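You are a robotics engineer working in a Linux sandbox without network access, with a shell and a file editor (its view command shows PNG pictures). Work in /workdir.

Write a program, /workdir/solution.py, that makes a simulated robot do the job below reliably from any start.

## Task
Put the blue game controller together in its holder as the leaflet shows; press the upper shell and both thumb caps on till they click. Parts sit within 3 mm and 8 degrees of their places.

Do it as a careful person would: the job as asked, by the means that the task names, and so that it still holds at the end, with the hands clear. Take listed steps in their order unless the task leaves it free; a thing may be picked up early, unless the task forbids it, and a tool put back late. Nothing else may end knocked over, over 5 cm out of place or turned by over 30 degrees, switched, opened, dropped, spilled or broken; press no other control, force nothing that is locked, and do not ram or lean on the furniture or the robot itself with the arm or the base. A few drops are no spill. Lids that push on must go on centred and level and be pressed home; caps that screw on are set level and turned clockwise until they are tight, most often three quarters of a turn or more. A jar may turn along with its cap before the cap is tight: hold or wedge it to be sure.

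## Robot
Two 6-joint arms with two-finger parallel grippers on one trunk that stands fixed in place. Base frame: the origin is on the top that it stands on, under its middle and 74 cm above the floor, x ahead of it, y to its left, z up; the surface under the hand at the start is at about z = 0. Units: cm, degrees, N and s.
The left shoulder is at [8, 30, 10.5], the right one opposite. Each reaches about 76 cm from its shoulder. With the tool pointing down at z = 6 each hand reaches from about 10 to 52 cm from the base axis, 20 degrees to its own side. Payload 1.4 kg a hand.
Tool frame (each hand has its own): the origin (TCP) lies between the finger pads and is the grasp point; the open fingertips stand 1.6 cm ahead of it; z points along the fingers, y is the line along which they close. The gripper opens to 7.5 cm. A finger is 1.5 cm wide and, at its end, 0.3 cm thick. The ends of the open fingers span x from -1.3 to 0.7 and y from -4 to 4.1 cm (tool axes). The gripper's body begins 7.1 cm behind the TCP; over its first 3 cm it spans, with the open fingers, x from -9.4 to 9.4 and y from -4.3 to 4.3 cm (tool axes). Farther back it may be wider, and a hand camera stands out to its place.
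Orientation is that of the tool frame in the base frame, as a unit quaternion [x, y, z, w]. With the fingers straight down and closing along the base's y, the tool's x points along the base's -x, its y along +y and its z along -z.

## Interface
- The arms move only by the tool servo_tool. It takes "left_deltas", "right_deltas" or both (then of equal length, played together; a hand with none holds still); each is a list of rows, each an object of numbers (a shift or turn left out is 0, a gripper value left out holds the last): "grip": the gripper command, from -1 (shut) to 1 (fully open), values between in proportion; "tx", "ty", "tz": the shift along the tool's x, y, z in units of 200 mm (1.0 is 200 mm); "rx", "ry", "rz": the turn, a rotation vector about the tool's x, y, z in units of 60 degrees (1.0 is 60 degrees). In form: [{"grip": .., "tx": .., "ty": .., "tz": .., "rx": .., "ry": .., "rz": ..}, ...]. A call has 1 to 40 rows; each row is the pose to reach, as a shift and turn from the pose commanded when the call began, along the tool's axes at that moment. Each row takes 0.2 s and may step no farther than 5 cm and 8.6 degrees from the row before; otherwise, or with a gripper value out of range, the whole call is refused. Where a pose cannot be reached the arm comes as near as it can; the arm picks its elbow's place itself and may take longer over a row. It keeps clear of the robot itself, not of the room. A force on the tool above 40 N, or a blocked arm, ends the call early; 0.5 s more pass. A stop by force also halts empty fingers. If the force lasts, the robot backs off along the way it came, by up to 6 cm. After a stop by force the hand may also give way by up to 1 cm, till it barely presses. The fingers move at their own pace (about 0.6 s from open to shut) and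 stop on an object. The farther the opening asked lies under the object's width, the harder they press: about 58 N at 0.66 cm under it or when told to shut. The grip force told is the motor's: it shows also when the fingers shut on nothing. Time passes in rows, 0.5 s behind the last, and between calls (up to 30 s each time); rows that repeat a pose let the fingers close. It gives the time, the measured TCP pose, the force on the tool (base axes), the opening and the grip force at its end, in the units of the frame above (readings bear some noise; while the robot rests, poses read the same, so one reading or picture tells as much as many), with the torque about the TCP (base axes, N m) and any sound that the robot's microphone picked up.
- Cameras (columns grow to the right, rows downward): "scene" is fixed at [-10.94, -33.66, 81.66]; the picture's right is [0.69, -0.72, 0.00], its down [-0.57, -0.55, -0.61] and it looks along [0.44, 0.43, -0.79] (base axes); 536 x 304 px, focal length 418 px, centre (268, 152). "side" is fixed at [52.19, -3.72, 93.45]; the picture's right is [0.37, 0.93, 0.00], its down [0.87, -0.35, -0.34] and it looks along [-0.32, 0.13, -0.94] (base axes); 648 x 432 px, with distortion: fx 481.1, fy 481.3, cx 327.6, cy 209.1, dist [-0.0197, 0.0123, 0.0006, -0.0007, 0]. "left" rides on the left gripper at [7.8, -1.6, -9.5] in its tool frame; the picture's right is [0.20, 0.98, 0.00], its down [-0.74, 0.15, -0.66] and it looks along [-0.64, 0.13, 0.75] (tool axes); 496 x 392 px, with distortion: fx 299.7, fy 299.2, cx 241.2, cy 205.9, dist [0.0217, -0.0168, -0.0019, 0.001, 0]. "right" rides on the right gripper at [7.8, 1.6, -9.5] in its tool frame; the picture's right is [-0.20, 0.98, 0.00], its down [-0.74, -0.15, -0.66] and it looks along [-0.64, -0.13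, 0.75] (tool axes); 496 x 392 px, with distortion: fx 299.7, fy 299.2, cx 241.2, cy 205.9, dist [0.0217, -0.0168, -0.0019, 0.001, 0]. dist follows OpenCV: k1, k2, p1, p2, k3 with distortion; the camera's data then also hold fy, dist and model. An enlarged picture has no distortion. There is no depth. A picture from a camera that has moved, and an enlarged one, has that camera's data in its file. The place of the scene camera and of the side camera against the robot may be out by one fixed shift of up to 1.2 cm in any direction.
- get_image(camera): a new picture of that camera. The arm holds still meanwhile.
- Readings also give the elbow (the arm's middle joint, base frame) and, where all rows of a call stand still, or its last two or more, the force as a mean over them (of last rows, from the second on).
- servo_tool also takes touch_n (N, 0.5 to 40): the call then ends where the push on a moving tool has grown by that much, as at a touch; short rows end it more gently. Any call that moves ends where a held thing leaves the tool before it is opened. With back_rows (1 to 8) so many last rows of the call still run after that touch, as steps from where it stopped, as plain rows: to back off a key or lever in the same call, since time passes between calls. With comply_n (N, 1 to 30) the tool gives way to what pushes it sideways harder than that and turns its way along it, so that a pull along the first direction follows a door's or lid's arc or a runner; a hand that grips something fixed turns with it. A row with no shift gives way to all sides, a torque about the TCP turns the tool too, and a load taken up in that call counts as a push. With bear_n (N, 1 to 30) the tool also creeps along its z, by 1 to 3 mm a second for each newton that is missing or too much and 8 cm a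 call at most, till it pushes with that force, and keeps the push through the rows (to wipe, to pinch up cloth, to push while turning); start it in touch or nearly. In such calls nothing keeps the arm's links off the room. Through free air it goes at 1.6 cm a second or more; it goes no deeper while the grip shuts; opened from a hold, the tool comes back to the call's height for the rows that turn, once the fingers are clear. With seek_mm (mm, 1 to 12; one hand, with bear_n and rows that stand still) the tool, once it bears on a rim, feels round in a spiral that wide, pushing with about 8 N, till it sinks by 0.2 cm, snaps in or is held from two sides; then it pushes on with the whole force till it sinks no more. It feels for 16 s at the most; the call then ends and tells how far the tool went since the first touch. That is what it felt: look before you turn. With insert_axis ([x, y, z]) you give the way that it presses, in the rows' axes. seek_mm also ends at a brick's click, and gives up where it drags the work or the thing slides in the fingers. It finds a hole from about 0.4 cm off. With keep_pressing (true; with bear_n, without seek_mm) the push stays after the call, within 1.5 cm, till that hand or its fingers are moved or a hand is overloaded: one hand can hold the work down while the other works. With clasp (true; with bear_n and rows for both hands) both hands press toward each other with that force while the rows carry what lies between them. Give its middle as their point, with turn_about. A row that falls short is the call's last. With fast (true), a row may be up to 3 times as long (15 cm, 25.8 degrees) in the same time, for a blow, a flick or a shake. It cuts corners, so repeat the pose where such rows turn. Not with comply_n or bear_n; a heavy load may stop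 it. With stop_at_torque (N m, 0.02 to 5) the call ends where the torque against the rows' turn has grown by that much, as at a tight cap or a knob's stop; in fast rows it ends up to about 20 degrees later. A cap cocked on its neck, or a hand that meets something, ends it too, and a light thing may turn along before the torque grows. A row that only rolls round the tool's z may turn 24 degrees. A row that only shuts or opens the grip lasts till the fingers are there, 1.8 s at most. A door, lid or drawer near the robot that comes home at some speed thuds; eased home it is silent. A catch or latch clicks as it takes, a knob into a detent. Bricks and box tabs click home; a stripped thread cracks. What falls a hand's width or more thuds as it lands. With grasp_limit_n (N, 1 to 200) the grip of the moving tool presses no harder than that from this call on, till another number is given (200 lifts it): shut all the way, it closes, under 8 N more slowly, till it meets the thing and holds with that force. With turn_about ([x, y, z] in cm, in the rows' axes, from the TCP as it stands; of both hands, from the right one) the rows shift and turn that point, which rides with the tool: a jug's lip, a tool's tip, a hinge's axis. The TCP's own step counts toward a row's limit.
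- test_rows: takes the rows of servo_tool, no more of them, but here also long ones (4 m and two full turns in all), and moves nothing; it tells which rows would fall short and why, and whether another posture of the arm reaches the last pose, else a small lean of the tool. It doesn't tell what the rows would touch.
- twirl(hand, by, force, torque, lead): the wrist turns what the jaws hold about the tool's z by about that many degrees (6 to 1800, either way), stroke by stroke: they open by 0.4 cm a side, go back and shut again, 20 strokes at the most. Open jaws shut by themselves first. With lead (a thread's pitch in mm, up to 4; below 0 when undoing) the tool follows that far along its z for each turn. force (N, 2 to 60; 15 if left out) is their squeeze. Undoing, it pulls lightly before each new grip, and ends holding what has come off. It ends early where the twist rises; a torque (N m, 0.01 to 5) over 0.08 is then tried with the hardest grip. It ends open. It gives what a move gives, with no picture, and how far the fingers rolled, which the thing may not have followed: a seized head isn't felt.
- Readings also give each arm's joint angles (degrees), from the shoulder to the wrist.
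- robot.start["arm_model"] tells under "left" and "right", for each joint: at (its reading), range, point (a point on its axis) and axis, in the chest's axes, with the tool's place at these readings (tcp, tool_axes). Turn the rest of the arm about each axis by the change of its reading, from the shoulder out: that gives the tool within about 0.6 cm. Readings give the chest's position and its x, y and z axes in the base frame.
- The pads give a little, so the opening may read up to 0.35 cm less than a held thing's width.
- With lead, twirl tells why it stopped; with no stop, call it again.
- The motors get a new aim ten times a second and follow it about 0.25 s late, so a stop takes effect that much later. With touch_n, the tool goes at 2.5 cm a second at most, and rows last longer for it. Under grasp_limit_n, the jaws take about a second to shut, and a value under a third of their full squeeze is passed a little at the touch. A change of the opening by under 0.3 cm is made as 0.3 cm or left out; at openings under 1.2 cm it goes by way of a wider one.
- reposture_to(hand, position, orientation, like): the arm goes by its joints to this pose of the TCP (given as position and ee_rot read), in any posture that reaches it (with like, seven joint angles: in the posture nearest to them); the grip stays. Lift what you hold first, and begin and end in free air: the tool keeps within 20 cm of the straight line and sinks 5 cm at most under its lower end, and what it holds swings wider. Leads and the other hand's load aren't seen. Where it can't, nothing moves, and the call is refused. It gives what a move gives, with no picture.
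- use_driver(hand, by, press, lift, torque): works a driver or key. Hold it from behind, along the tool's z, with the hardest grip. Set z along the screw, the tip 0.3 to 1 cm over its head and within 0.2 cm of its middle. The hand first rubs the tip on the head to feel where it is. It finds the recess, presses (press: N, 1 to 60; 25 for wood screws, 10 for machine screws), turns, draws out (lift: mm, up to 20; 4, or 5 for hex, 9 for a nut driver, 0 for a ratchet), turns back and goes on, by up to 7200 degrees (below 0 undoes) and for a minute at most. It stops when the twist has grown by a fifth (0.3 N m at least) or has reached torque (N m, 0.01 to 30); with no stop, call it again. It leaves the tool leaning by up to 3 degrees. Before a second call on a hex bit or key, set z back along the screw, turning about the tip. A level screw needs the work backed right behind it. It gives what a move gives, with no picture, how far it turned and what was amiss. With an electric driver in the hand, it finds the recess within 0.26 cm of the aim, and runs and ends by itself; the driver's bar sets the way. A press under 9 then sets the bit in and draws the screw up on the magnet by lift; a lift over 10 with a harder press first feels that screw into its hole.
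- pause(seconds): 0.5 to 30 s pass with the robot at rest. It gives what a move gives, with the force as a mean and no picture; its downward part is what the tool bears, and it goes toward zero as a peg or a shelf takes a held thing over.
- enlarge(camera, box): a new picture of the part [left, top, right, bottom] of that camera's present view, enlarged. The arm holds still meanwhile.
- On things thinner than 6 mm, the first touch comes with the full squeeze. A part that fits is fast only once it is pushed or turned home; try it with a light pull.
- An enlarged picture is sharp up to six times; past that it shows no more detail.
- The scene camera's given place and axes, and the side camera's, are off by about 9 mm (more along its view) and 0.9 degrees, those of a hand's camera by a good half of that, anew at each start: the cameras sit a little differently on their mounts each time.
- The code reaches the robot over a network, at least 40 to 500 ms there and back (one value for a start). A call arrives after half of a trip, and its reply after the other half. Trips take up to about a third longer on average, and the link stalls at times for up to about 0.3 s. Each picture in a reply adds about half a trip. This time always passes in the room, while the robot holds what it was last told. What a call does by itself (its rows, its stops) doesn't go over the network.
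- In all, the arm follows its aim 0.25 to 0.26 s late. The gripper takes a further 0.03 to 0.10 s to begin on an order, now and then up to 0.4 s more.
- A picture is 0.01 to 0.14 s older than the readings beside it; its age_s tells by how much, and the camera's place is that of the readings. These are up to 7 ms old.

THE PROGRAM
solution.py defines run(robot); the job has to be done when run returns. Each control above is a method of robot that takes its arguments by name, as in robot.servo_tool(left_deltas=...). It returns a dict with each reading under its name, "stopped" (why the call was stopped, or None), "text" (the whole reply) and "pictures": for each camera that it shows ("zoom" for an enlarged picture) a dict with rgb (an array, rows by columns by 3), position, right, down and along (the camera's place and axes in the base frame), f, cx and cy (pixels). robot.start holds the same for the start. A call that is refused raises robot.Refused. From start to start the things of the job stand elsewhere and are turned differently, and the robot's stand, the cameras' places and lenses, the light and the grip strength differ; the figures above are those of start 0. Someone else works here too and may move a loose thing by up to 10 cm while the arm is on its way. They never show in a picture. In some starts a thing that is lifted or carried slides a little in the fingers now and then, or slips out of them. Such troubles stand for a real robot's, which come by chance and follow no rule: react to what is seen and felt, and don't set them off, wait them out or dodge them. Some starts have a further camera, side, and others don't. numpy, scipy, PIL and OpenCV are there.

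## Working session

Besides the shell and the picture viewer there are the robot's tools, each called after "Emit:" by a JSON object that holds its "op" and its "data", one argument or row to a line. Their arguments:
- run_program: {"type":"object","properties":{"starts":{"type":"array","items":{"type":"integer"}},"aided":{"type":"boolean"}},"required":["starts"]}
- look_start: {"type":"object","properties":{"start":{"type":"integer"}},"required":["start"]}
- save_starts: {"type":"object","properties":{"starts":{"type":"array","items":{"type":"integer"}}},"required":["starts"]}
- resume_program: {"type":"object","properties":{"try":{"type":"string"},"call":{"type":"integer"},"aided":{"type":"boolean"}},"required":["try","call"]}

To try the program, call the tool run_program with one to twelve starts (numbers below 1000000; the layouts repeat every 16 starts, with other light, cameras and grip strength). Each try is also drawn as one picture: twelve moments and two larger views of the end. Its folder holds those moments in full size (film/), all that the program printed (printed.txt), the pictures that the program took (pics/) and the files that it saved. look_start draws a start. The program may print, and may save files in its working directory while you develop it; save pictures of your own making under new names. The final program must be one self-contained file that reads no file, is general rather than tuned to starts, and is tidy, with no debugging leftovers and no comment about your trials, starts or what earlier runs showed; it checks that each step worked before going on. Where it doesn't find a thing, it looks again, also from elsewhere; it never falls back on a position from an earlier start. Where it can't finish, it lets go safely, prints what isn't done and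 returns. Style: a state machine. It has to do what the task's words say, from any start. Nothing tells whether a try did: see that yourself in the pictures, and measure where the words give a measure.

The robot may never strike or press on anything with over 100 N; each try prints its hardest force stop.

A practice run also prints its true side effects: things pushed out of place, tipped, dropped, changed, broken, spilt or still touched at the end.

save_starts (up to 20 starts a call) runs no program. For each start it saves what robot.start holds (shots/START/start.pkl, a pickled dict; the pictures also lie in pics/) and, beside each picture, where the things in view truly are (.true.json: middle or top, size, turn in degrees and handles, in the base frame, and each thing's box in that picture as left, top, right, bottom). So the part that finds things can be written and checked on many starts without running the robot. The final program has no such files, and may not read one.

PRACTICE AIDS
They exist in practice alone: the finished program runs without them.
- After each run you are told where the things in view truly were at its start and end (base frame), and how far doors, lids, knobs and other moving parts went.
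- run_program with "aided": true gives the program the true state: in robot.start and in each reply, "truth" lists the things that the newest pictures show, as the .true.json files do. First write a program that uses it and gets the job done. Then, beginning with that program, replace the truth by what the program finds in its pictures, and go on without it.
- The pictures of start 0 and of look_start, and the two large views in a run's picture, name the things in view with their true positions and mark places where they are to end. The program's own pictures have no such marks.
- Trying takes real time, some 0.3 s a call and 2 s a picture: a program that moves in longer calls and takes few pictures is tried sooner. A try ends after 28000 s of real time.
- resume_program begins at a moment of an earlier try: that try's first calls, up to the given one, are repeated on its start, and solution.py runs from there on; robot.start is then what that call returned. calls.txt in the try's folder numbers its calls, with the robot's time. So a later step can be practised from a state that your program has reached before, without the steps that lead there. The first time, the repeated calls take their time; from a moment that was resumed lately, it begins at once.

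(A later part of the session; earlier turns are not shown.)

```bash
cd /workdir; cat src/j_job.py
```

```text
# ---------------------------------------------------------------- the state machine

class Job:
    """Each state is a method that does one step, checks it and returns the next state.

    `part` is the next one to be built in, `cover` one that has to make way first, and `grip` the
    pose of the held part in the tool's frame.  `unsettled` tells that something has gone wrong
    at the holder, so that what is built has to be looked over.  `looks` are the ones that are
    left to take in a search which is under way.
    """

    def __init__(self, robot):
        self.link = Link(robot)
        self.bench = Bench(self.link)
        self.hand, self.part = self.bench.left, self.bench.shell
        self.cover = self.move = self.grip = self.looks = None
        self.placed = self.unsettled = False

    def run(self):
        state = self.find_holder
        while state is not None:
            try:
                state = state()
            except (Setback, ValueError) as setback:
                print(f"{self.part.name}: {setback}")
                self.part.setbacks += 1
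                state = self.recover if self.part.setbacks <= 20 else self.give_up

    # ------------------------------------------------ states: finding things

    def find_holder(self):
        bench = self.bench
        for hand in (bench.left, bench.right):
            hand.calibrate()
        for _ in range(3):
            if any(bench.find_holder(camera) for camera in (*bench.cameras, bench.left, bench.right)):
                return self.take_bearings
            for hand in (bench.left, bench.right):
                hand.go(raised(hand.pose, 6))
        print("the holder isn't in sight")
        return self.give_up

    def take_bearings(self):
        """Look at the holder from above, and from now on reckon with the place that the hand sees."""
        bench, hand = self.bench, self.bench.left
        if not any(self.overlook_holder(yaw) for yaw in (0, -40, 40)):
            print("the hand camera doesn't show the holder")
            return self.give_up
        bench.put_holder(flat(*(hand.read - hand.pose)[:2, 3]) @ bench.holder)
        hand.error[:2] = 0
        hand.set_fingers(0)
        bench.find_leaflet(hand)
        return self.survey

    def survey(self):
        """Look over the whole work area, for the parts and for free room."""
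        self.bench.search(self.bench.left)
        for count, hand in enumerate(self.tour(self.bench.work_area(), 8), 1):
            self.bench.search(hand)
            if count >= 3 and not self.bench.missing():
                break
        return self.next_part

    def next_part(self):
        part = next((part for part in self.bench.parts if part.name not in self.bench.built), None)
        if part is None:
            return self.finish
        self.turn_to(part)
        return self.plan

    def search(self):
        """Look on for the part; if it doesn't show, clear away what may cover it."""
        bench, part = self.bench, self.part
        looks, self.looks = self.looks or self.looks_around(self.hand.pose[:3, 3]), None
        for _ in looks:
            if part.pose is not None:
                self.looks = looks
                return self.plan
        covers = [other for other in bench.lying() if other.broad and not other.shifted]
        self.cover = max(covers, key=lambda other: (other.pose[2, 3], -other.size[0]), default=None)
        if self.cover is None:
            part.setbacks += 5
            bench.lose(part)
            raise Setback("not found")
        return self.plan

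    def review(self):
        """See that the parts which are built in still sit in their places."""
        for part in self.bench.exposed():
            self.confirm(part)
        self.unsettled = False
        return self.next_part

    # ------------------------------------------------ states: fetching a part

    def plan(self):
        if self.cover is None or self.cover.pose is None:
            if self.part.pose is None:
                return self.search
            self.cover = self.bench.lying_on(self.part)
        part = self.cover or self.part
        if self.unsettled and part is self.part and not self.bench.over_holder(apply(part.pose, part.middle)):
            return self.review
        self.choose_move(part)
        return self.approach

    def approach(self):
        """Hover over the part, and see that it still lies there and can be taken as planned."""
        bench, part, hand = self.bench, self.move.part, self.move.hand
        self.travel(hand, self.hovering(self.move.source @ self.move.grasp), self.move.opening)
        if not hand.calibrated:
            hand.calibrate()
        middle = apply(part.pose, part.middle)
        if bench.over_holder(middle):
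            self.anchor_at_holder(1.5)
        fit = bench.locate(hand, hand.look(middle, norm(part.size) + 6), part, middle, 3.0, anyhow=True)
        if not part.shown_by(fit) or bench.is_built(part, fit.pose):
            part.pose = None
            part.false_places.append(middle)
            part.failed_grasps += [self.move.source @ self.move.grasp] * part.fallen
            raise Setback(f"the {part.name} isn't where it was seen")
        self.looks = None
        self.take_note(fit)
        astray = (middle - apply(part.pose, part.middle)) * (1, 1, 0)
        if norm(astray) < 2.5 and not bench.over_holder(middle):
            hand.shift(astray / 2)
            part.pose = pose(astray / 2) @ part.pose
        part.approaches += 1
        bench.chart(hand, hand.look())
        if bench.lying_on(part) is not None:
            self.cover = bench.lying_on(part)
            return self.plan
        self.choose_move(part)
        if not self.move.at_hand():
            return self.approach
        if not hand.reaches(self.move.source @ self.move.grasp):
            part.failed_grasps.append(self.move.source @ self.move.grasp)
            return self.plan
        return self.come_down

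    def come_down(self):
        """Lower the fingers round the part in stages, with a look after each."""
        bench, hand, move, part = self.bench, self.hand, self.move, self.move.part
        part.pose = move.source
        tips = lowest_tip(part.pose @ move.grasp, move.opening)
        top = apply(part.pose, part.outline)[:, 2].max()
        for rise in (max(top + 1.5, HOVER - 1) - tips, top + 0.6 - tips, 0.1):
            self.check(hand.go(backed(part.pose @ move.grasp, rise), move.opening, pace=3.0 if rise > 1.5 else 1.0))
            middle = apply(part.pose, part.middle)
            view = hand.look(middle, norm(part.size) + 1)
            slack = bench.slack(hand, part, None if bench.lies_flat(part, part.pose) else 3)
            fit = close_fit([view], part.mesh, part.pose, slack, bench.surroundings(hand, view, middle), 0.6)
            if fit.score < 0.25:
                part.pose = None
                raise Setback(f"the {part.name} has gone from under the hand")
            self.take_note(fit)
        self.check(hand.settle(part.pose @ move.grasp))
        return self.grasp if move.pull is None else self.rake

    def rake(self):
        """Draw the part over the table."""
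        hand, move, start = self.hand, self.move, self.hand.put_right(self.hand.aim)
        hand.go(pose(move.pull) @ start, pace=0.6, gain=0.0)
        move.part.pose = pose(0.85 * (hand.pose - start)[:3, 3] * (1, 1, 0)) @ move.part.pose
        hand.go(pose(0.92 * move.pull) @ start, gain=0.0)
        self.withdraw()
        return self.plan

    def grasp(self):
        """Shut the fingers and lift the part."""
        hand, move, part = self.hand, self.move, self.move.part
        hand.set_fingers(0, grasp_limit_n=12 if part.soft else 30)
        self.grip = move.hold.squared(inv(hand.pose) @ part.pose)
        part.pose, part.approaches = None, 0
        if not (self.holding() and self.fit_held([self.view_of_held()], shift=(0.2, 0.2, 0.06))):
            part.failed_grasps.append(move.source @ move.grasp)
            self.let_go(move.opening)
            self.bench.lose(part)
            raise Setback(f"the fingers didn't get hold of the {part.name}")
        self.check(hand.go(self.hovering(hand.pose), pace=1.5, gain=0.0))
        self.check_hold()
        return self.carry if move.spot is None else self.set_aside

    def set_aside(self):
        """Set the part down on a free spot."""
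        bench, hand, move, part = self.bench, self.hand, self.move, self.move.part
        for _ in range(3):
            self.travel(hand, self.hovering(move.spot @ inv(self.grip)))
            self.check_hold()
            held = block(hand.pose @ self.grip, part.mesh.points.min(0), part.mesh.points.max(0))
            bench.chart(hand, hand.look(), [held])
            free = at_cells(bench.taken, apply(move.spot, part.outline)).mean() < 0.1
            if free or not Planner(bench, part).relay([move]):
                break
        self.fit_held([self.view_of_held()])
        goal = move.spot @ inv(self.grip)
        goal = raised(goal, max(0.2 - lowest_tip(goal, 0), 0))
        self.check(hand.settle(raised(goal, 1.0), within=0.15))
        hand.go(raised(goal, -0.45), pace=0.3, gain=0.0)
        self.check_hold()
        rotation = move.spot[:3, :3] if tilt_of(move.spot) > TIPPED else turn((0, 0, yaw_of(move.spot)))
        part.pose = flat(*self.held_middle()[:2]) @ part.resting(rotation)
        part.shifted, self.cover = True, None
        self.let_go(move.opening)
        return self.plan

    # ------------------------------------------------ states: seating a part

    def carry(self):
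        self.travel(self.hand, self.hovering(self.over_seat(0)))
        self.measure()
        return self.insert

    def insert(self):
        """Line the part up just over its seat and lower it; where it catches, try again."""
        hand, part = self.hand, self.part
        hover = part.entry + 0.3
        self.check(hand.go(self.over_seat(hover + 0.3), pace=1.0))
        for gain in (0.9, 0.7, 0.5, 0.5):
            self.check(hand.go(self.over_seat(hover), gain=gain))
            miss = self.measure()
            if gain < 0.9 and norm(miss[:2]) < 0.08 and norm(miss[3:]) < 1.0:
                break
        gain = 0.4
        for attempt in range(12):
            aside = flat(yaw=137 * attempt) @ flat(0.02 * max(attempt - 3, 0))
            hand.go(pose(aside[:3, 3]) @ self.over_seat(hover), gain=gain)
            hand.go(pose(aside[:3, 3]) @ self.over_seat(part.home - 0.62), pace=0.4, gain=0.0)
            if self.link.clicks:
                return self.release
            miss = self.measure()
            if miss[2] < part.home and norm(miss[:2]) < 0.24:
                return self.release
            gain = np.array([0.5, 0.5, 0, 0, 0, 0.5])
        raise Setback("it doesn't go into its seat")

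    def release(self):
        self.hand.go(self.over_seat(0.1), gain=0.0)
        self.let_go(self.move.hold.width + 0.6)
        self.placed, self.part.pressings = True, 0
        return self.inspect

    def inspect(self):
        """See that the part sits in its place, and that it has clicked if it should."""
        bench, part = self.bench, self.part
        clicked = bool(part.presses and self.link.clicks)
        seated, seen_at = self.examine(part)
        if not (seated or clicked):
            self.placed = False
            bench.lose(part, seen_at)
            raise Setback("it isn't in its place")
        if clicked or not part.presses:
            bench.set_built(part, True)
            self.unsettled |= any(later.name in bench.built for later in bench.parts[bench.parts.index(part) + 1:])
            return self.review if self.unsettled else self.next_part
        if part.pressings <= len(part.presses):
            return self.press
        self.placed, part.pose = False, self.seat(part)
        raise Setback("it doesn't click")

    def press(self):
        """Press the part from above with the fingertips, harder and harder until it clicks."""
        hand, part = self.hand, self.part
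        hold, touch = self.easiest(part, part.presses[part.pressings % len(part.presses)])
        part.pressings += 1
        if angle_between(hand.pose, touch) > 20:
            self.travel(hand, raised(touch, 3.0))
            self.sight_seat(part)
        hand.set_fingers(hold.width, grasp_limit_n=20)
        self.check(hand.settle(raised(touch, 0.7), pace=1.0))
        hand.go(touch, pace=0.3, gain=0.0)
        start, joints = hand.put_right(hand.aim), hand.joints
        for force in np.r_[3:30:3, 30:44]:
            if self.link.clicks or hand.go(nudged(start, hand.arm.lead(joints, (0, 0, -force))), pace=0.25, gain=0.0):
                break
        hand.go(start, pace=0.5, gain=0.0)
        hand.go(self.hovering(raised(touch, 2.0)), pace=1.0, gain=0.0)
        return self.inspect

    # ------------------------------------------------ states: setbacks and the end

    def recover(self):
        """After a setback: get the hand clear, and go on from what there is."""
        bench, hand, move = self.bench, self.hand, self.move
        if bench.relief is None or move is None:
            return self.find_holder
        self.unsettled |= bench.over_holder(hand.pose[:3, 3], 4.0)
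        if self.grip is not None and self.link.clicks and move.part.presses:
            return self.release
        if self.grip is not None:
            hand.set_fingers(0)
            if self.holding():
                hand.go(self.hovering(hand.pose), pace=1.0, gain=0.0)
                if not Planner(bench, move.part).relay([move]):
                    move.spot = move.source
                return self.set_aside
            print(f"{move.part.name}: slipped out of the fingers")
            self.grip = None
            bench.lose(move.part)
        elif move.part.pose is not None and move.at_hand():
            move.part.failed_grasps.append(move.source @ move.grasp)
        self.withdraw()
        return self.inspect if self.placed else self.plan

    def give_up(self):
        """Put down what is held, and tell what isn't done."""
        hand = self.hand
        with contextlib.suppress(Setback, ValueError):
            if self.grip is not None:
                if self.holding():
                    self.travel(hand, self.hovering(self.move.source @ self.move.grasp))
                    hand.go(self.move.source @ self.move.grasp, pace=0.5, touch_n=8)
                self.let_go(self.move.opening)
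            if self.move is not None:
                self.withdraw()
        print("not done:", ", ".join(part.name for part in self.bench.parts if part.name not in self.bench.built))
        return None

    def finish(self):
        self.confirm(self.bench.shell)
        with contextlib.suppress(Setback):
            self.travel(self.hand, self.hand.home, FULL_OPENING)
        print("the controller is assembled")
        return None

    # ------------------------------------------------ moving

    def turn_to(self, part):
        self.part, self.placed, self.looks, self.link.clicks = part, False, None, 0

    @staticmethod
    def check(stopped):
        if stopped:
            raise Setback(stopped)

    def holding(self):
        width = self.move.hold.width
        return max(width - (0.9 if self.move.part.soft else 0.55), 0.15) < self.hand.opening < width + 0.65

    def check_hold(self):
        if not self.holding():
            raise Setback(f"the fingers stand {self.hand.opening:.1f} cm apart, not {self.move.hold.width:.1f}")

    def choose_move(self, part):
        part.moves += 1
        move = Planner(self.bench, part).choose(to_seat=part is self.part and not self.unsettled)
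        if move is None or part.moves > 60:
            middle = apply(part.pose, part.middle)
            self.looks = itertools.chain(self.looks_near(middle), self.looks or self.looks_around(middle))
            part.pose = self.cover = None
            raise Setback(f"no way to fetch the {part.name}")
        self.move = move

    def easiest(self, part, holds):
        """The hold that suits the arm best at a part's seat, and the tool's pose there."""
        room = self.bench.room(self.bench.left)
        options = [(hold, self.seat(part) @ hold.tool()) for hold in holds]
        return min(options, key=lambda option: room.cost(option[1], option[0].width + 1, 2.0))

    def hovering(self, tool):
        """The pose over a tool pose at which the fingers and what they hold clear all things on the table."""
        low = apply(tool, (0, 0, FINGER_TIP))[2]
        if self.grip is not None:
            low = min(low, apply(tool @ self.grip, self.move.part.outline)[:, 2].min())
        tops = [apply(part.pose, part.outline)[:, 2].max() + 1.5 for part in self.bench.lying()]
        return backed(tool, max(max(self.bench.assembly_height() + 2.0, HOVER, *tops) - low, 0.0))

    def travel(self, hand, goal, opening=None):
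        """Take a hand to a pose over the table; the other one goes home first."""
        if hand is not self.hand:
            self.travel(self.hand, self.hand.home, FULL_OPENING)
            self.hand = hand
        way = self.bench.room(hand).route(goal, opening or hand.opening)
        if way is None:
            if self.grip is None and self.move is not None:
                self.move.part.failed_grasps.append(self.move.source @ self.move.grasp)
            raise Setback("no free way")
        self.check(hand.play(way, opening) or hand.go(goal))

    def let_go(self, opening):
        self.grip = None
        self.hand.set_fingers(opening)
        self.withdraw()

    def withdraw(self):
        """Draw the fingers out along their length."""
        hand = self.hand
        if self.hovering(hand.pose)[2, 3] > hand.pose[2, 3] + 0.7:
            hand.go(backed(hand.pose, 1.5), pace=0.75, gain=0.0)
            hand.go(self.hovering(hand.pose))

    # ------------------------------------------------ looking

    def tour(self, unseen, stops):
        """Take the hands round until their cameras have had some cells in view."""
        for _ in range(stops):
            viewpoint = self.bench.viewpoint(unseen)
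            if viewpoint is None:
                return
            hand, goal, shown = viewpoint
            self.travel(hand, goal, FULL_OPENING)
            unseen &= ~shown
            yield hand

    def looks_around(self, point):
        """Look for the part in one way after the other, beginning about a point.  One that has gone
        from its place and doesn't show upright nearby may have tipped over."""
        bench, part = self.bench, self.part
        on_holder = self.looks_at_holder(point)
        self.hand.set_fingers(FULL_OPENING)
        yield bench.search(self.hand)
        if bench.over_holder(point, 2.0):
            yield from on_holder
        yield from self.looks_near(point)
        yield from map(bench.search, bench.cameras)
        if part.moves and not part.fallen:
            bench.lose(part)
            yield from self.looks_near(point)
        yield from on_holder
        yield from map(bench.search, itertools.chain(self.tour(bench.work_area(12), 12), bench.cameras))
        self.unsettled |= part.fallen

    def looks_near(self, point):
        nearby = self.bench.table & (np.linalg.norm(CELLS[..., :2] - point[:2], axis=-1) < 13)
        return map(self.bench.search, self.tour(nearby, 3))

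    def looks_at_holder(self, point):
        for yaw in (0, -50) if self.part.fallen and self.unsettled else ():
            self.overlook_holder(yaw)
            yield self.bench.search_holder(self.bench.left, self.part, point)

    def overlook_holder(self, yaw):
        """Take the left hand high over the holder, and tell whether it shows there."""
        hand = self.bench.left
        self.travel(hand, self.bench.overlook(yaw), FULL_OPENING)
        if not hand.calibrated:
            hand.calibrate()
        return self.anchor_at_holder(6.0)

    def anchor_at_holder(self, radius):
        fit = self.bench.sight_holder(self.hand, self.hand.look(), radius)
        if fit is not None:
            self.hand.anchor(fit, self.bench.holder)
        return fit is not None

    def take_note(self, fit):
        """Take over a close fit of the part.  If it lies on the table, that also tells the hand's error."""
        bench, hand, part, before = self.bench, self.hand, self.move.part, self.hand.pose
        low = apply(fit.pose, part.outline)[:, 2].min()
        if bench.lies_flat(part, fit.pose, max(hand.doubt[1] / 1.8, 1.0)):
            hand.anchor(fit, flat(*fit.pose[:2, 3], 0, yaw_of(fit.pose)))
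            hand.shift((before - hand.pose)[:3, 3] * (1, 1, 0))
        elif (low < 0.3 or not part.broad) and not bench.over_holder(apply(fit.pose, part.middle)):
            hand.shift((0, 0, -low))
        part.pose = hand.pose @ inv(before) @ fit.pose

    def seat(self, part):
        return self.bench.holder @ part.seat

    def anchor_at_guides(self, part, views, in_front):
        """Put the hand's pose right by the things round a part's seat, if the views show them."""
        bench, hand = self.bench, self.hand
        guides, others = bench.assembly(part.guides)
        others += hand.in_front() + [in_front]
        fit = close_fit(views, guides, bench.holder, (1, 1, *hand.doubt, 3), others)
        for enough, radius, heights in ((0.55, 2.0, [0]), (0.36, 6.0, [0]), (0.53, 2.0, [-1, 1])):
            if fit.score < enough:
                guesses = [bench.holder @ flat(z=z, yaw=yaw) for z in heights for yaw in range(-6, 7, 3)]
                doubt = np.maximum(hand.doubt, radius * np.array([0.1, 0.5, 0.5]))
                for _, start in sweep(views[0], guides, guesses, radius, others):
                    other = close_fit(views, guides, start, (1, 1, *doubt, 3), others)
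                    fit = other if other.score > fit.score + 0.04 * len(heights) else fit
        if fit.score > 0.3:
            hand.anchor(fit, bench.holder)
        return fit.score > 0.3

    def sight_seat(self, part):
        """Give a close view of a part's seat, or None if the things round it don't show."""
        hand = self.hand
        hand.set_fingers(FULL_OPENING)
        views = [hand.look(), hand.look(apply(self.seat(part), part.middle), norm(part.size) + 3)]
        if not self.anchor_at_guides(part, views, (part.mesh, self.seat(part))):
            return None
        views[1].pose = hand.pose @ hand.mount
        return views[1]

    def examine(self, part):
        """Whether the part shows in its seat, and its pose if it shows at all.  One that has yet to
        click may stand a little proud."""
        view, seat = self.sight_seat(part), self.seat(part)
        if view is None:
            return False, None
        others = self.hand.in_front() + [(self.bench.assembly()[0], self.bench.holder)]
        fit = close_fit([view], part.mesh, seat, (0.2, 0.2, 0.2, 3, 3, 0.01 if part.round else 3), others)
        seen, expected = (apply(T, part.middle) for T in (fit.pose, seat))
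        along_sight = reckoned(seen, view.pose[:3, 3], expected, (0.06, 0.06, 0.3), part.depth_doubt)
        miss = step_between(seat, along_sight @ fit.pose)
        seated = norm(miss[:2]) < 0.22 and abs(miss[2]) < (0.5 if part.presses else 0.2) and norm(miss[3:]) < 6
        return seated and fit.score > 0.3, fit.pose if part.shown_by(fit) else None

    def confirm(self, part):
        """Look whether a part that has been built in is still in its seat; if not, it is the next to be built in."""
        bench = self.bench
        above = bench.overlook(0) if part is bench.shell else self.hovering(self.easiest(part, part.holds)[1])
        self.travel(bench.left, above, FULL_OPENING)
        bench.set_built(part, False)
        seated, seen_at = self.examine(part)
        if not seated:
            self.turn_to(part)
            bench.lose(part, seen_at)
            raise Setback("it has been knocked out of its place")
        bench.set_built(part, True)

    # ------------------------------------------------ the held part

    def over_seat(self, height):
        """The tool's pose at which the held part is so high over its seat."""
        return raised(self.seat(self.part), height) @ inv(self.grip)

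    def held_middle(self):
        return apply(self.hand.pose @ self.grip, self.move.part.middle)

    def view_of_held(self):
        return self.hand.look(self.held_middle(), norm(self.move.part.size) + 1)

    def held_mesh(self):
        """The held part's shape: a soft one is squashed between the pads."""
        part, across = self.move.part, self.grip[1, :3]
        if not part.soft:
            return part.mesh
        squash = 1 - (self.hand.opening + 0.08) / self.move.hold.width
        return joined([(part.mesh, pose(rotation=np.eye(3) - squash * np.outer(across, across)))])

    def fit_held(self, views, others=(), shift=(0.05, 0.05, 0.2)):
        """See how the part sits in the fingers, if it shows.  It may have slid by `shift` since the last look."""
        hand, part, pinch = self.hand, self.move.part, self.move.hold.pinch
        expected, mesh, others = hand.pose @ self.grip, self.held_mesh(), hand.in_front() + list(others)
        pivot, slack = apply(expected, pinch), (0.3, 0.3, 0.3, *((0.7, 0.7, 0.01) if part.round else (1, 1, 3)))
        fit = close_fit(views, mesh, expected, slack, others)
        if fit.score < 0.5:
            swings = [pose(pivot, turn(hand.pose[:3, 1] * angle)) @ pose(-pivot) for angle in range(-30, 31, 5)]
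            swung = [swing @ expected for swing in swings]
            slid = close_fit(views, mesh, best_fit(views[0], mesh, swung, 1.0, slack, others).pose, slack, others)
            if slid.score > max(fit.score + 0.08, 0.45) and slid.score * slid.count > fit.score * fit.count:
                fit, shift = slid, np.maximum(shift, 0.12)
        if fit.score < 0.2:
            return None
        along_sight = reckoned(apply(fit.pose, pinch), views[0].pose[:3, 3], pivot, shift, part.depth_doubt)
        self.grip = inv(hand.pose) @ along_sight @ fit.pose
        return fit

    def measure(self):
        """Fit the held part and its guides in the same pictures.  Gives the step from its seat to the part."""
        bench, hand, part = self.bench, self.hand, self.part
        self.check_hold()
        views = [hand.look(), hand.look(apply(hand.pose @ self.grip, part.focus), part.field)]
        held = self.fit_held(views[::-1] if part.broad else views[1:], [(bench.assembly()[0], bench.holder)])
        if held is None:
            raise Setback("it doesn't show between the fingers")
        if tilt_of(self.move.grasp @ self.grip) > 11 or held.score < 0.33:
            raise Setback("it has shifted in the fingers")
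        if not self.anchor_at_guides(part, views, (self.held_mesh(), held.pose)):
            raise Setback("the holder doesn't show as it should")
        return step_between(self.seat(part), hand.pose @ self.grip)


def run(robot):
    Job(robot).run()
```

```bash
cd /workdir; cat src/h_bench.py
```

```text
# ---------------------------------------------------------------- the bench and what lies on it

CELL, CLUTTER_HEIGHT = 0.5, 3.2
CELLS = np.stack(np.meshgrid(np.arange(-10, 72, CELL), np.arange(-55, 90, CELL), [0.0], indexing="ij"), -1)[:, :, 0]
EMPTY_HOLDER = joined([(PLATE, np.eye(4)), (LOWER_SHELL, np.eye(4))])
FACING_YAW = -90.0


def at_cells(grid, points):
    index = np.round((points[..., :2] - CELLS[0, 0, :2]) / CELL).astype(int)
    return grid[tuple(np.moveaxis(np.clip(index, 0, np.array(grid.shape) - 1), -1, 0))]


def in_sight(view, cells, solids, slant):
    """Which cells a view shows, at less than `slant` degrees from straight above."""
    pixels, depth = view.project(cells)
    eye = view.pose[:3, 3]
    shown = view.holds(pixels, 4) & (depth > 1)
    shown &= np.linalg.norm(cells[..., :2] - eye[:2], axis=-1) < eye[2] * np.tan(np.radians(slant))
    for solid in solids:
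        shown[shown] = ~solid.hides(eye, cells[shown], 0.4)
    return shown


class TopView:
    """A view laid out on the table's cells, with its colours told against the table's."""

    def __init__(self, view, shown):
        colours = opponent(view.sample(view.project(CELLS)[0]))
        greenest = np.quantile(colours[shown, 1], 0.6)
        table = np.median(colours[shown & (colours[..., 1] <= greenest)], axis=0)
        light, red, yellow = np.moveaxis(colours - table, -1, 0)
        self.view, self.shown = view, shown
        grey = (red > 0.08) & (yellow > -0.3)
        self.tints = {"warm": (red > 0.25) & (yellow > 0.3), "blue": yellow < -0.3,
                      "green": (red < -0.11) & (yellow > -0.2), "light": grey & (light > 0.15),
                      "dark": grey & (light < -0.22) & (yellow < 0.2)}
        self.bare = (np.hypot(red, yellow) < 0.11) & (light < 0.3) & ~self.tints["dark"]

    def blobs(self, tint, height):
        """Middle, area and length of each patch of a tint, for things of about this height."""
        mask = ndimage.binary_closing(self.tints[tint] & self.shown, np.ones((3, 3)))
        labels, count = ndimage.label(mask, np.ones((3, 3)))
        for label in range(1, count + 1):
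            cells = CELLS[labels == label]
            middle = self.view.on_plane(self.view.project(cells.mean(0))[0], height)[0]
            yield middle, len(cells) * CELL ** 2, 2 * np.linalg.norm(cells - cells.mean(0), axis=1).max()


class Clutter:
    """The cells on which something stands, as one obstacle."""

    def __init__(self, taken):
        self.distance = ndimage.distance_transform_edt(~taken) * CELL

    def gaps(self, points):
        return np.maximum(at_cells(self.distance, points), points[..., 2] - CLUTTER_HEIGHT)


class Bench:
    """What is known about the holder, the parts and the table round them."""

    def __init__(self, link):
        self.left, self.right = Hand(link, "left"), Hand(link, "right")
        self.cameras = [Camera(link, name) for name in ("scene", "side") if name in link.start["pictures"]]
        self.parts = controller_parts()
        self.shell, self.built = self.parts[0], {"lower shell"}
        self.free, self.taken = np.zeros((2, *CELLS.shape[:2]), bool)
        self.holder = self.leaflet = self.relief = self.furniture = self.table = None

    # ------------------------------------------------ the holder

    def find_holder(self, camera):
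        """Look for the lower shell on its plate."""
        view = camera.look()
        shown = in_sight(view, CELLS, [], 72) & (np.abs(CELLS[..., 0] - 30) < 25) & (np.abs(CELLS[..., 1] - 10) < 50)
        if shown.sum() < 400:
            return False
        yaws = FACING_YAW + np.arange(-30, 31, 5)
        fits = [best_fit(camera.look(middle, 28), EMPTY_HOLDER, [flat(*middle[:2], 0, yaw) for yaw in yaws],
                         3.0, (1, 1, *camera.doubt, 6), camera.in_front())
                for middle, area, _ in TopView(view, shown).blobs("blue", RIM) if area > 30]
        best = max(fits, key=lambda fit: fit.score, default=None)
        if best is not None and best.score > 0.3:
            self.put_holder(flat(*best.pose[:2, 3], 0, yaw_of(best.pose)))
        return self.holder is not None

    def put_holder(self, T):
        self.holder, self.furniture = T, furniture(T, self.leaflet)
        local = apply(inv(T), CELLS)
        self.table = (local[..., 0] > -31.5) & (np.abs(local[..., 1] + 3) < 40)
        self.table &= np.all([solid.gaps(CELLS) > 0 for solid in self.furniture], axis=0)
        self.relief = Relief(self.assembly()[0], T)

    def find_leaflet(self, hand):
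        """See how the leaflet stands behind the holder."""
        guesses = [self.holder @ flat(0, LEAFLET_SETBACK, 0, yaw) for yaw in range(-6, 7, 2)]
        fit = best_fit(hand.look(), leaflet_mesh(), guesses, 6.0, (2, 2, 0.2, 1, 1, 3), hand.in_front())
        if fit.score > 0.45 and fit.doubt[:2].max() < 0.6:
            self.leaflet = flat(*fit.pose[:2, 3], 0, yaw_of(fit.pose))
            self.put_holder(self.holder)

    def set_built(self, part, built):
        """Note whether a part is in its seat.  The lower shell takes along what is built into it."""
        self.built = self.built | {part.name} if built else self.built - {part.name}
        self.relief, part.pose = Relief(self.assembly()[0], self.holder), None
        self.shell.mesh = shell_with(self.contents())

    def contents(self):
        return [part for part in self.parts[1:] if part.name in self.built]

    def exposed(self):
        """The built parts that nothing covers or holds fast: the lower shell, then the others from the top down."""
        inside = [part for part in self.contents()[::-1] if part.name != "battery" or "board" not in self.built]
        if "lower shell" not in self.built:
            return []
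        return [self.shell] if "upper shell" in self.built else [self.shell, *inside]

    def overlook(self, yaw):
        """A tool pose from which the hand camera shows the whole holder."""
        return self.holder @ flat(0, 0, 13, yaw - FACING_YAW) @ DOWN

    def over_holder(self, point, margin=0.0):
        return bounds(PLATE, self.holder).gaps(np.r_[point[:2], -2.0]) < margin

    def assembly(self, names=None):
        """The named things in the holder (or else all of them) as one mesh, and the others as placed meshes."""
        things = {"plate": (PLATE, np.eye(4))}
        if "lower shell" in self.built:
            things["lower shell"] = LOWER_SHELL, np.eye(4)
            things.update({part.name: (part.mesh, part.seat) for part in self.contents()})
        names = [name for name in names or () if name in things] or list(things)
        return (joined([things[name] for name in names]),
                [(mesh, self.holder @ T) for name, (mesh, T) in things.items() if name not in names])

    def assembly_height(self):
        return self.assembly()[0].points[:, 2].max()

    def sight_holder(self, camera, view, radius):
        """Fit the holder, if the view shows it."""
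        corners = apply(self.holder, OUTLINE @ np.eye(2, 3))
        if in_sight(view, corners, self.blinds(camera), 66).mean() < 0.5:
            return None
        mesh, front = self.assembly()[0], camera.in_front()
        guess = sweep(view, mesh, [self.holder @ flat(yaw=yaw) for yaw in (-6, -3, 0, 3, 6)], radius, front)
        if not guess:
            return None
        fit = close_fit([view], mesh, guess[0][1], (1, 1, *camera.doubt, 4), front)
        return fit if fit.score > 0.42 else None

    # ------------------------------------------------ the parts

    def blinds(self, camera):
        """Solids that hide the table from a camera."""
        return self.furniture + (gripper_solids(camera.pose, camera.opening) if isinstance(camera, Hand) else [])

    def surroundings(self, camera, view, point):
        """The placed meshes that a view may show round a part at a point."""
        holder = self.assembly()[0], self.holder
        if self.over_holder(point, 0.5):
            return camera.in_front() + [backdrop(view, *holder)]
        return camera.in_front() + [holder] * int(self.over_holder(point, 5.0))

    def lies_flat(self, part, T, leeway=1.0):
        on_table = T[2, 3] < 0.75 * leeway or not part.broad
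        return tilt_of(T) < 5.5 * leeway and on_table and not self.over_holder(apply(T, part.middle))

    @staticmethod
    def slack(camera, part, tilt=None):
        """How far a part may seem to be off.  A small one that stands on the table tells little of the hand's tilt."""
        spin = 0.01 if part.round else 6
        if tilt is not None:
            return 1, 1, 0.1 * tilt, tilt, tilt, spin
        tilts = camera.doubt[1:] if part.broad else np.maximum(camera.doubt[1:] - 1.2, 0.1)
        return 1, 1, camera.doubt[0], *tilts, spin

    def locate(self, camera, view, part, near, radius, anyhow=False):
        """Fit a part within a radius of a point: upright, or else leaning on something.  If it has
        fallen, or may lie `anyhow`, also tipped over."""
        others, height = self.surroundings(camera, view, near), self.relief.height(near)

        def fit(poses, point, reach, tilt=None, tries=3):
            guesses = [flat(*point[:2], height) @ T for T in poses]
            return best_fit(view, part.mesh, guesses, reach, self.slack(camera, part, tilt), others, tries)

        upright, askew = fit(part.upright, near, radius), []
        on_table = not self.over_holder(near)
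        if on_table and upright.likeness > 0.65:
            return upright
        if part.broad or part.fallen or not on_table:
            leaning = [part.resting(upright.pose[:3, :3] @ turn((x, y, 0)))
                       for x, y in itertools.product((-14, 0, 14), repeat=2)]
            askew.append(fit(leaning, apply(upright.pose, part.middle), 1.0, 8))
        if part.tipped and (part.fallen or anyhow):
            askew.append(fit(part.tipped, near, radius, 8, 5))
            upright = likest([upright, fit(part.upright, apply(askew[-1].pose, part.middle), 1.0)])
        if part.pose is not None and not self.lies_flat(part, part.pose):
            askew.append(best_fit(view, part.mesh, [part.pose], radius / 2, self.slack(camera, part, 8), others))
        best = likest(askew or [upright])
        better = best.likeness > upright.likeness + 0.06 * on_table and not self.lies_flat(part, best.pose)
        return best if better else upright

    def missing(self):
        """The parts that aren't known to lie anywhere; of two that look alike only the first."""
        unknown = [part for part in self.parts if part.name not in self.built and part.pose is None]
        return [part for k, part in enumerate(unknown) if all(part.mesh is not other.mesh for other in unknown[:k])]

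    def lose(self, part, seen_at=None):
        """Note that a part may now lie anywhere and anyhow."""
        part.pose = seen_at
        for other in self.parts:
            other.fallen |= other.mesh is part.mesh

    def search(self, camera):
        """Look for the missing parts on the table in a camera's view."""
        view = camera.look()
        holder = self.sight_holder(camera, view, 5.0)
        if holder is not None:
            camera.anchor(holder, self.holder)
            view.pose = self.holder @ inv(holder.pose) @ view.pose
        shown = in_sight(view, CELLS, self.blinds(camera) + [bounds(PLATE, self.holder)], 66) & self.table
        if shown.sum() < 200:
            return
        top = TopView(view, shown)
        for tint in top.tints:
            for middle, area, length in top.blobs(tint, 1.0):
                parts = [part for part in self.missing() if part.tint == tint and length < 25
                         and 1 / (1 + part.fallen) <= area / part.areas[0] and area / part.areas[1] <= 1 + part.fallen]
                known = [apply(part.pose, part.middle) for part in self.lying() if part.tint == tint]
                if parts and all(norm(point[:2] - middle[:2]) > 2.0 for point in known):
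                    size = max(norm(part.size) for part in parts)
                    self.identify(camera, parts, middle, 1.0 + max(size / 8, (length - size) / 2))
        self.chart(camera, view)

    def search_holder(self, camera, part, first):
        """Look over the holder bit by bit for a part that has fallen on it, beginning near a point."""
        span = 4.0 if part.broad else 2.5
        spots = apply(self.holder, [(x, y, 1.5) for x in np.linspace(span - 10, 10 - span, round(10 / span))
                                    for y in np.linspace(span - 6.5, 6.5 - span, round(6.5 / span))])
        fits = []
        for spot in sorted(spots, key=lambda spot: norm(spot - first)):
            fit = self.locate(camera, camera.look(spot, norm(part.size) + 2 * span), part, spot, span)
            if part.shown_by(fit) and not self.is_built(part, fit.pose):
                fits.append(fit)
                if fit.likeness > 0.62:
                    break
        if fits:
            self.found(part, likest(fits).pose)

    def found(self, part, T):
        """Note where a part lies.  Seen from afar, it may seem to float or to be sunk in the table."""
        low = apply(T, part.outline)[:, 2].min()
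        part.pose = flat(*T[:2, 3], 0, yaw_of(T)) if self.lies_flat(part, T) else raised(T, max(-low, 0.0))

    def is_built(self, part, T):
        """Whether what has been taken for a part is really a like one in its seat."""
        return any(other.name in self.built and other.resembles(part)
                   and norm((apply(self.holder @ other.seat, other.middle) - apply(T, part.middle))[:2]) < 1.2
                   for other in self.parts)

    def identify(self, camera, parts, middle, radius):
        """Take a closer look at a blob that may be one of some parts."""
        view = camera.look(middle, max(norm(part.size) for part in parts) + 2 * radius)
        rivals = [part for part in self.parts if part.name not in self.built
                  and (part in parts or part.resembles(parts[0]) and part.mesh is not parts[0].mesh)]
        fit, part = max(((self.locate(camera, view, part, middle, radius), part) for part in rivals),
                        key=lambda pair: pair[0].likeness)
        if part in parts and part.shown_by(fit):
            self.found(part, fit.pose)

    def lying_on(self, part):
        """A part that lies on top of this one, if any."""
        points = apply(part.pose, part.outline)
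        return next((other for other in self.lying(part)
                     if apply(other.pose, other.outline)[:, 2].mean() > points[:, 2].mean() + 0.5
                     and (bounds(other.mesh, other.pose).gaps(points) < -0.4).mean() > 0.08), None)

    def lying(self, but=None):
        return [part for part in self.parts if part.pose is not None and part is not but]

    # ------------------------------------------------ room on the table

    def things(self, but=None):
        """Solids round the holder and the parts."""
        shell = block(self.holder, (*OUTLINE.min(0), -5), (*OUTLINE.max(0), self.assembly_height()))
        return [bounds(PLATE, self.holder), shell] + [bounds(part.mesh, part.pose) for part in self.lying(but)]

    def chart(self, camera, view, held=()):
        """Note which cells a hand's view shows bare and which taken by things that aren't known."""
        shown = in_sight(view, CELLS, self.blinds(camera) + self.things() + list(held), 58) & self.table
        if isinstance(camera, Hand) and shown.sum() > 200:
            bare = ndimage.binary_closing(TopView(view, shown).bare | ~shown, border_value=1)
            self.free[shown], self.taken[shown] = bare[shown], ~bare[shown]

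    def covered_by(self, part):
        return np.zeros_like(self.free) if part.pose is None else bounds(part.mesh, part.pose).gaps(CELLS) < 1.2

    def room(self, hand, part=None):
        """The obstacles for a hand: the fixed ones, and the loose ones too if it is to handle a part."""
        loose = []
        if part is not None:
            loose = self.things(part)[2:] + [self.relief, Clutter(self.taken & ~self.covered_by(part) | ~self.table)]
        return Room(hand, self.right if hand is self.left else self.left, self.furniture, loose)

    def elbow_room(self, part, free, own_place):
        """For each cell, the distance to the nearest one that isn't free for the part."""
        free = np.where(self.covered_by(part), own_place, free) & self.table
        free &= np.all([thing.gaps(CELLS) > 0 for thing in self.things(part)], axis=0)
        return ndimage.distance_transform_edt(ndimage.binary_closing(free)) * CELL

    def viewpoint(self, unseen):
        """The hand and pose that show the most of the unseen cells, and all the cells that they show."""
        cells, options = CELLS[unseen][::8], []
        for hand in (self.left, self.right):
            room = self.room(hand)
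            for (radius, height, pitch), bearing, roll in itertools.product(
                    ((14, 12, 5), (24, 12, 0), (34, 12, 0), (44, 12, 0), (24, 20, 18), (34, 20, 18)),
                    range(-80, 81, 16), (-105, -70, -35, 0, 35, 70, 105)):
                T = room.waypoint(radius, bearing, 0, height) @ pose(rotation=turn((0, -pitch, 0)) @ turn((0, 0, roll)))
                T = T @ pose(rotation=turn((0, 15 * (abs(roll) > 60), 0)))
                options.append((self.shows(hand, T, cells).sum() * (1.0 if hand is self.left else 0.6), hand, T, room))
        for gain, hand, T, room in sorted(options, key=lambda option: -option[0]):
            if gain > 12 and room.cost(T, FULL_OPENING, 0.0) < 5 and room.route(T, FULL_OPENING):
                return hand, T, self.shows(hand, T, CELLS)
        return None

    def shows(self, hand, T, cells):
        hand.lens.pose = T @ hand.mount
        blinds = self.furniture[:2] + [bounds(LOWER_SHELL, raised(self.holder, 1.0))] + gripper_solids(T, FULL_OPENING)
        return in_sight(hand.lens, cells, blinds, 55)

    def work_area(self, extra=0.0):
        """The cells within reach on which parts may lie: ahead of the robot, from the wall to the next station."""
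        reach = np.min([np.linalg.norm(CELLS[..., :2] - hand.arm.base, axis=-1) for hand in (self.left, self.right)], 0)
        station = (apply(inv(self.holder), CELLS)[..., 0] < 40 + extra) & (CELLS[..., 0] > 8 - extra)
        return self.table & station & (reach > 7) & (reach < 60)
```

```bash
cd /workdir; cat src/e_arm.py; cat src/a_head.py
```

```text
# ---------------------------------------------------------------- arms and hands

DOWN = pose(rotation=np.diag([-1.0, 1.0, -1.0]))
FINGER_TIP, FULL_OPENING = 1.8, 7.5
LINK_RADII = (4.6, 4.6, 5.0, 7.8, 7.8, 5.5, 4.6, 4.6, 4.6, 4.6)  # from the upper arm by the elbow to the wrist
JOINT_STIFFNESS = np.array([140, 140, 140, 18, 20, 18])  # N cm for each degree
RAIL = np.array(list(itertools.product(np.linspace(-9.4, 0.7, 6), (-4.3, -2, 0, 2, 4.3), (-7.1, -10))))
WRIST_MOTOR = np.array(list(itertools.product((0, 3, 5.9), (-3, 0, 3), (-3, 3))))
FINGER_EDGE = np.array([(x, min(0.2 + 0.27 * depth, 2.4) if depth < 6 else 2.4, FINGER_TIP - depth)
                        for depth in (0, 0.6, 1.3, 2.1, 3.1, 4.3, 6.4, 8.7)
                        for x in np.linspace(0.7, -0.44 - depth, 4)])


def raised(T, by):
    return pose((0, 0, by)) @ T


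def backed(tool, rise):
    """A tool pose drawn back along the fingers until it has risen by so much."""
    return tool @ pose((0, 0, rise / tool[2, 2]))


def line(start, goal, pace):
    """Poses on the straight way to a goal, `pace` cm apart at most."""
    step = step_between(start, goal)
    count = int(max(norm(step[:3]) / pace, norm(step[3:]) / 8.0)) + 1
    return [nudged(start, step * k / count) for k in range(1, count + 1)]


class Arm:
    """Kinematics of one arm, and balls that enclose it."""

    def __init__(self, start, side):
        model = start["arm_model"][side]
        chest = pose(start["chest position"], np.array(start["chest axes"]).T)
        self.moving = [k for k, (low, high) in enumerate(model["range"]) if high > low]
        self.at, self.range, points, axes = (np.array(model[key], float)[self.moving]
                                             for key in ("at", "range", "point", "axis"))
        self.points = apply(chest, points)
        self.axes = axes @ chest[:3, :3].T / np.linalg.norm(axes, axis=1)[:, None]
        self.tool = chest @ pose(model["tcp"], Rotation.from_matrix(np.array(model["tool_axes"]).T).as_matrix())
        self.base = self.points[0, :2]
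        camera = View(start["pictures"][side]).pose
        self.camera = inv(reading_of(start, side)) @ camera

    def chain(self, joints):
        """The tool's pose, and a point on each joint's axis with that axis."""
        R, shift, points, axes = np.eye(3), np.zeros(3), [], []
        for angle, point, axis in zip(joints - self.at, self.points, self.axes):
            points.append(R @ point + shift)
            axes.append(R @ axis)
            R = R @ turn(axis * angle)
            shift = points[-1] - R @ point
        return pose(shift, R) @ self.tool, np.array(points), np.array(axes)

    def bearing(self, T):
        """Direction in which the wrist stands out from the base when the tool is at T."""
        wrist = apply(T, apply(inv(self.tool), self.points[-1]))[:2] - self.base
        return np.degrees(np.arctan2(wrist[1], wrist[0]))

    def distance(self, T):
        return norm(T[:2, 3] - self.base)

    def solve(self, T, margin=3.0):
        """Joint angles that put the tool at T, or None."""
        if not 8 < self.distance(T) < 68:
            return None
        joints = self.at.copy()
        swing = wrap(self.bearing(T) - self.bearing(self.tool))
        joints[0] += swing * self.axes[0, 2]
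        joints[-1] = wrap(joints[-1] + (yaw_of(T @ inv(self.tool)) - swing) * self.axes[-1, 2])
        if abs(joints[-1]) > self.range[-1, 1] + 30:
            return None
        weights = np.array([1, 1, 1, 0.35, 0.35, 0.35])
        for _ in range(14):
            joints = np.clip(joints, self.range[:, 0] + margin, self.range[:, 1] - margin)
            tool, points, axes = self.chain(joints)
            miss = weights * np.r_[T[:3, 3] - tool[:3, 3],
                                   np.degrees(cv2.Rodrigues(T[:3, :3] @ tool[:3, :3].T)[0].ravel())]
            if norm(miss) < 0.05:
                return joints
            J = weights[:, None] * np.vstack([np.radians(np.cross(axes, tool[:3, 3] - points)).T, axes.T])
            step = np.linalg.solve(J.T @ J + 2e-4 * np.eye(6), J.T @ miss)
            joints = joints + step * min(1.0, 30 / np.abs(step).max())
        return None

    def lead(self, joints, force):
        """The step by which the aim has to lie beyond the tool for the soft joints to push with just this force."""
        tool, points, axes = self.chain(joints)
        torques = np.cross(axes, tool[:3, 3] - points) @ force
        return step_between(tool, self.chain(joints + torques / JOINT_STIFFNESS)[0])

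    def balls(self, joints, opening, tool=None):
        """Rows of x, y, z and radius that outline the arm and its hand."""
        model, points, axes = self.chain(joints)
        links = np.vstack([np.linspace(points[1], points[2], 6)[2:], np.linspace(points[2], points[3], 6)])
        wrist = pose(points[4], np.c_[axes[4], np.cross(axes[5], axes[4]), axes[5]])
        fingers = FINGER_EDGE + (0, opening / 2, 0)
        hand = np.vstack([self.camera[:3, 3] - 1.1 * self.camera[:3, 2], RAIL, fingers, fingers * (1, -1, 1)])
        centres = np.vstack([links, apply(model if tool is None else tool, hand), apply(wrist, WRIST_MOTOR)])
        return np.c_[centres, np.r_[LINK_RADII, 2.0, np.zeros(len(centres) - len(LINK_RADII) - 1)]]


def reading_of(reply, side):
    return pose(reply[side + "_position"], Rotation.from_quat(reply[side + "_ee_rot"]).as_matrix())


class Setback(Exception):
    """A step didn't work."""


class Link:
    """Calls the robot's controls, and counts the clicks that their replies tell of."""

    def __init__(self, robot):
        self.robot, self.start, self.clicks = robot, robot.start, 0

    def __call__(self, control, **arguments):
        try:
            reply = getattr(self.robot, control)(**arguments)
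        except self.robot.Refused as refusal:
            raise Setback(f"refused: {refusal}") from refusal
        self.clicks += sum(line.startswith("heard") and ("snap" in line or "click" in line)
                           for line in reply["text"].splitlines())
        return reply


class Camera:
    def __init__(self, link, name):
        self.link, self.name = link, name
        self.lens = View(link.start["pictures"][name])
        self.doubt = np.array([0.7, 1.0, 1.0])

    def look(self, at=None, size=None):
        """The whole view, or `size` cm around a point enlarged."""
        if at is None:
            return View(self.link("get_image", camera=self.name)["pictures"][self.name], self.lens.pose)
        reply = self.link("enlarge", camera=self.name, box=self.lens.box(at, size))
        return View(reply["pictures"]["zoom"], self.lens.pose)

    def in_front(self):
        """Placed meshes that belong to the camera's own carrier."""
        return []

    def anchor(self, seen, truth):
        """Put the camera's pose right by a thing that a fit has placed at `seen`."""
        self.lens.pose = truth @ inv(seen.pose) @ self.lens.pose


class Hand(Camera):
    """One hand with its camera.

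    The readings are some millimetres and degrees off.  `error` is the step that puts them right,
    as far as the pictures have told, in axes that swing with the arm; `doubt` is how unsure the
    height and the two tilts still are.  `pose` is the reading put right.
    """

    def __init__(self, link, name):
        super().__init__(link, name)
        self.arm = Arm(link.start, name)
        self.mount, self.calibrated = self.arm.camera, False
        self.error, self.doubt = np.zeros(6), np.array([0.5, 3.0, 3.0])
        self.joints = self.home_joints = np.array(link.start[name + "_joint angles"], float)[self.arm.moving]
        self.note(link.start)
        self.home = self.aim = self.read

    def note(self, reply):
        joints = np.array(reply[self.name + "_joint angles"], float)[self.arm.moving]
        grown = np.hypot(self.doubt, norm(joints - self.joints) * np.array([0.006, 0.02, 0.02]))
        self.doubt = np.maximum(self.doubt, np.minimum(grown, (0.4, 1.2, 1.2)))
        self.reply, self.joints = reply, joints
        self.read = reading_of(reply, self.name)
        self.opening = float(reply[self.name + "_width"])
        self.force = np.array(reply[self.name + "_ft_force"], float)

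    def swing(self, T):
        return np.kron(np.eye(2), turn((0, 0, self.arm.bearing(T))))

    def put_right(self, reading):
        return nudged(reading, self.swing(reading) @ self.error)

    @property
    def pose(self):
        return self.put_right(self.read)

    def reading_for(self, T):
        rough = nudged(T, -self.swing(T) @ self.error)
        return nudged(T, -self.swing(rough) @ self.error)

    def anchor(self, seen, truth):
        self.error = self.swing(self.read).T @ step_between(self.read, truth @ inv(seen.pose) @ self.pose)
        self.doubt = np.minimum(self.doubt, np.maximum(3 * seen.doubt[2:5], (0.08, 0.3, 0.3)))

    def shift(self, by):
        """Take the hand to be so far from where it was thought to be."""
        self.error[:3] += self.swing(self.read)[:3, :3].T @ by

    # ------------------------------------------------ moving

    def play(self, poses, opening=None, gain=1.0, **options):
        """Run through poses, one a row, and give the reason for a stop.

        The soft joints lag behind `aim`, the reading that they were last sent to.  `gain` is the
        share of that lag which is made up for: none where the hand touches something.
        """
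        self.aim = nudged(self.aim, gain * step_between(self.aim, self.read))
        readings = [self.reading_for(T) for T in poses]
        readings = line(self.aim, readings[0], 4.5) + readings[1:]
        for first in range(0, len(readings), 40):
            batch = readings[first:first + 40]
            self.note(self.link("servo_tool", **self.rows(batch, opening), **options))
            self.aim = self.read if self.reply["stopped"] else batch[-1]
            if self.reply["stopped"]:
                return self.reply["stopped"]
        return None

    def rows(self, readings, opening=None):
        grip = {} if opening is None else {"grip": float(np.clip(2 * opening / FULL_OPENING - 1, -1, 1))}
        moves = [inv(self.aim) @ T for T in readings]
        values = [np.r_[move[:3, 3] / 20, turn_vector(move) / 60].tolist() for move in moves]
        return {self.name + "_deltas": [dict(zip(("tx", "ty", "tz", "rx", "ry", "rz"), row), **grip) for row in values]}

    def reaches(self, goal):
        """Ask the robot whether the hand gets to a pose nearby, with a little to spare."""
        rows = self.rows([self.reading_for(T) for T in (goal, raised(goal, -0.5))])
        return "fall short" not in self.link("test_rows", **rows)["text"]

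    def go(self, goal, opening=None, pace=3.0, gain=1.0, **options):
        start = nudged(self.aim, gain * step_between(self.aim, self.read))
        return self.play(line(self.put_right(start), goal, pace), opening, gain, **options)

    def settle(self, goal, within=0.1, pace=3.0):
        """Go to a pose, and make up for the joints' friction in further small moves."""
        stopped = self.go(goal, pace=pace, gain=0.7)
        for _ in range(3):
            miss = step_between(self.pose, goal)
            if stopped or norm(miss[:3]) + norm(miss[3:]) / 15 < within or self.force[2] > 7:
                break
            stopped = self.go(goal, gain=0.6)
        return stopped

    def set_fingers(self, opening, **options):
        self.play([self.put_right(self.aim)], opening, 0.0, **options)

    # ------------------------------------------------ looking

    def look(self, at=None, size=None):
        self.lens.pose = self.pose @ self.mount
        return super().look(at, size)

    def in_front(self):
        return [(finger_mesh(self.opening), self.pose)]

    def calibrate(self):
        """Find out from the fingers in the picture how the camera sits on its mount."""
        mesh, tool = self.in_front()[0]
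        views = [self.look(), self.look(apply(tool, (-1, 0, -1)), self.opening + 3)]
        fits = []
        for x, y in itertools.product((-1.0, 0.0, 1.0), (-0.6, 0.6)):
            guesses = [pose(views[0].pose[:3, :3] @ (y, x, depth)) @ tool for depth in np.arange(-2.0, 2.1, 0.4)]
            fits += [Fit(views[:1], mesh, T, (0.5, 0.5, 0.5, 0.4, 0.4, 0.4), reach=7)
                     for _, T in sweep(views[0], mesh, guesses, 1.0, keep=2)]
        rough = max(fits, key=lambda fit: fit.score).pose
        fit = Fit(views, mesh, pose(rough[:3, 3], tool[:3, :3]), (0.5, 0.5, 0.5, 0.1, 0.1, 0.1), reach=5, start=rough)
        if fit.score > 0.46:
            self.mount, self.calibrated = inv(fit.pose) @ views[0].pose, True


"""Assemble the blue game controller in its holder.

Every part is known as a small coloured mesh.  The hand cameras fit these meshes to the
edges in their pictures, which tells where a part lies, how it sits in the fingers and
where its seat is.  A state machine fetches, seats and checks one part after the other.
Units: cm, degrees, N.  Poses are 4x4 matrices.
"""
import contextlib
import itertools

import cv2
import numpy as np
from scipy import ndimage
from scipy.linalg import block_diag
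from scipy.spatial import ConvexHull
from scipy.spatial.distance import cdist
from scipy.spatial.transform import Rotation


# ---------------------------------------------------------------- poses

def pose(position=(0, 0, 0), rotation=None):
    T = np.eye(4)
    T[:3, 3] = position
    if rotation is not None:
        T[:3, :3] = rotation
    return T


def turn(vector):
    """Rotation matrix of a rotation vector given in degrees."""
    return cv2.Rodrigues(np.radians(np.asarray(vector, float)))[0]


def turn_vector(rotation):
    return Rotation.from_matrix(rotation[:3, :3]).as_rotvec(degrees=True)


def flat(x=0.0, y=0.0, z=0.0, yaw=0.0):
    return pose((x, y, z), turn((0, 0, yaw)))


def inv(T):
    return pose(-T[:3, :3].T @ T[:3, 3], T[:3, :3].T)


def apply(T, points):
    return np.asarray(points, float) @ T[:3, :3].T + T[:3, 3]


def yaw_of(T):
    return np.degrees(np.arctan2(T[1, 0] - T[0, 1], T[0, 0] + T[1, 1]))


def tilt_of(T):
    return np.degrees(np.arccos(np.clip(T[2, 2], -1, 1)))


def wrap(angle, period=360.0):
    return (angle + period / 2) % period - period / 2


def norm(vector):
    return float(np.linalg.norm(vector))


def nudged(T, step):
    """T shifted by step[:3] and turned about its own origin by step[3:]."""
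    return pose(T[:3, 3] + step[:3], turn(step[3:]) @ T[:3, :3])


def angle_between(A, B):
    return norm(turn_vector(inv(A) @ B))


def step_between(A, B):
    """The step that nudges A onto B."""
    return np.r_[B[:3, 3] - A[:3, 3], turn_vector(B[:3, :3] @ A[:3, :3].T)]
```

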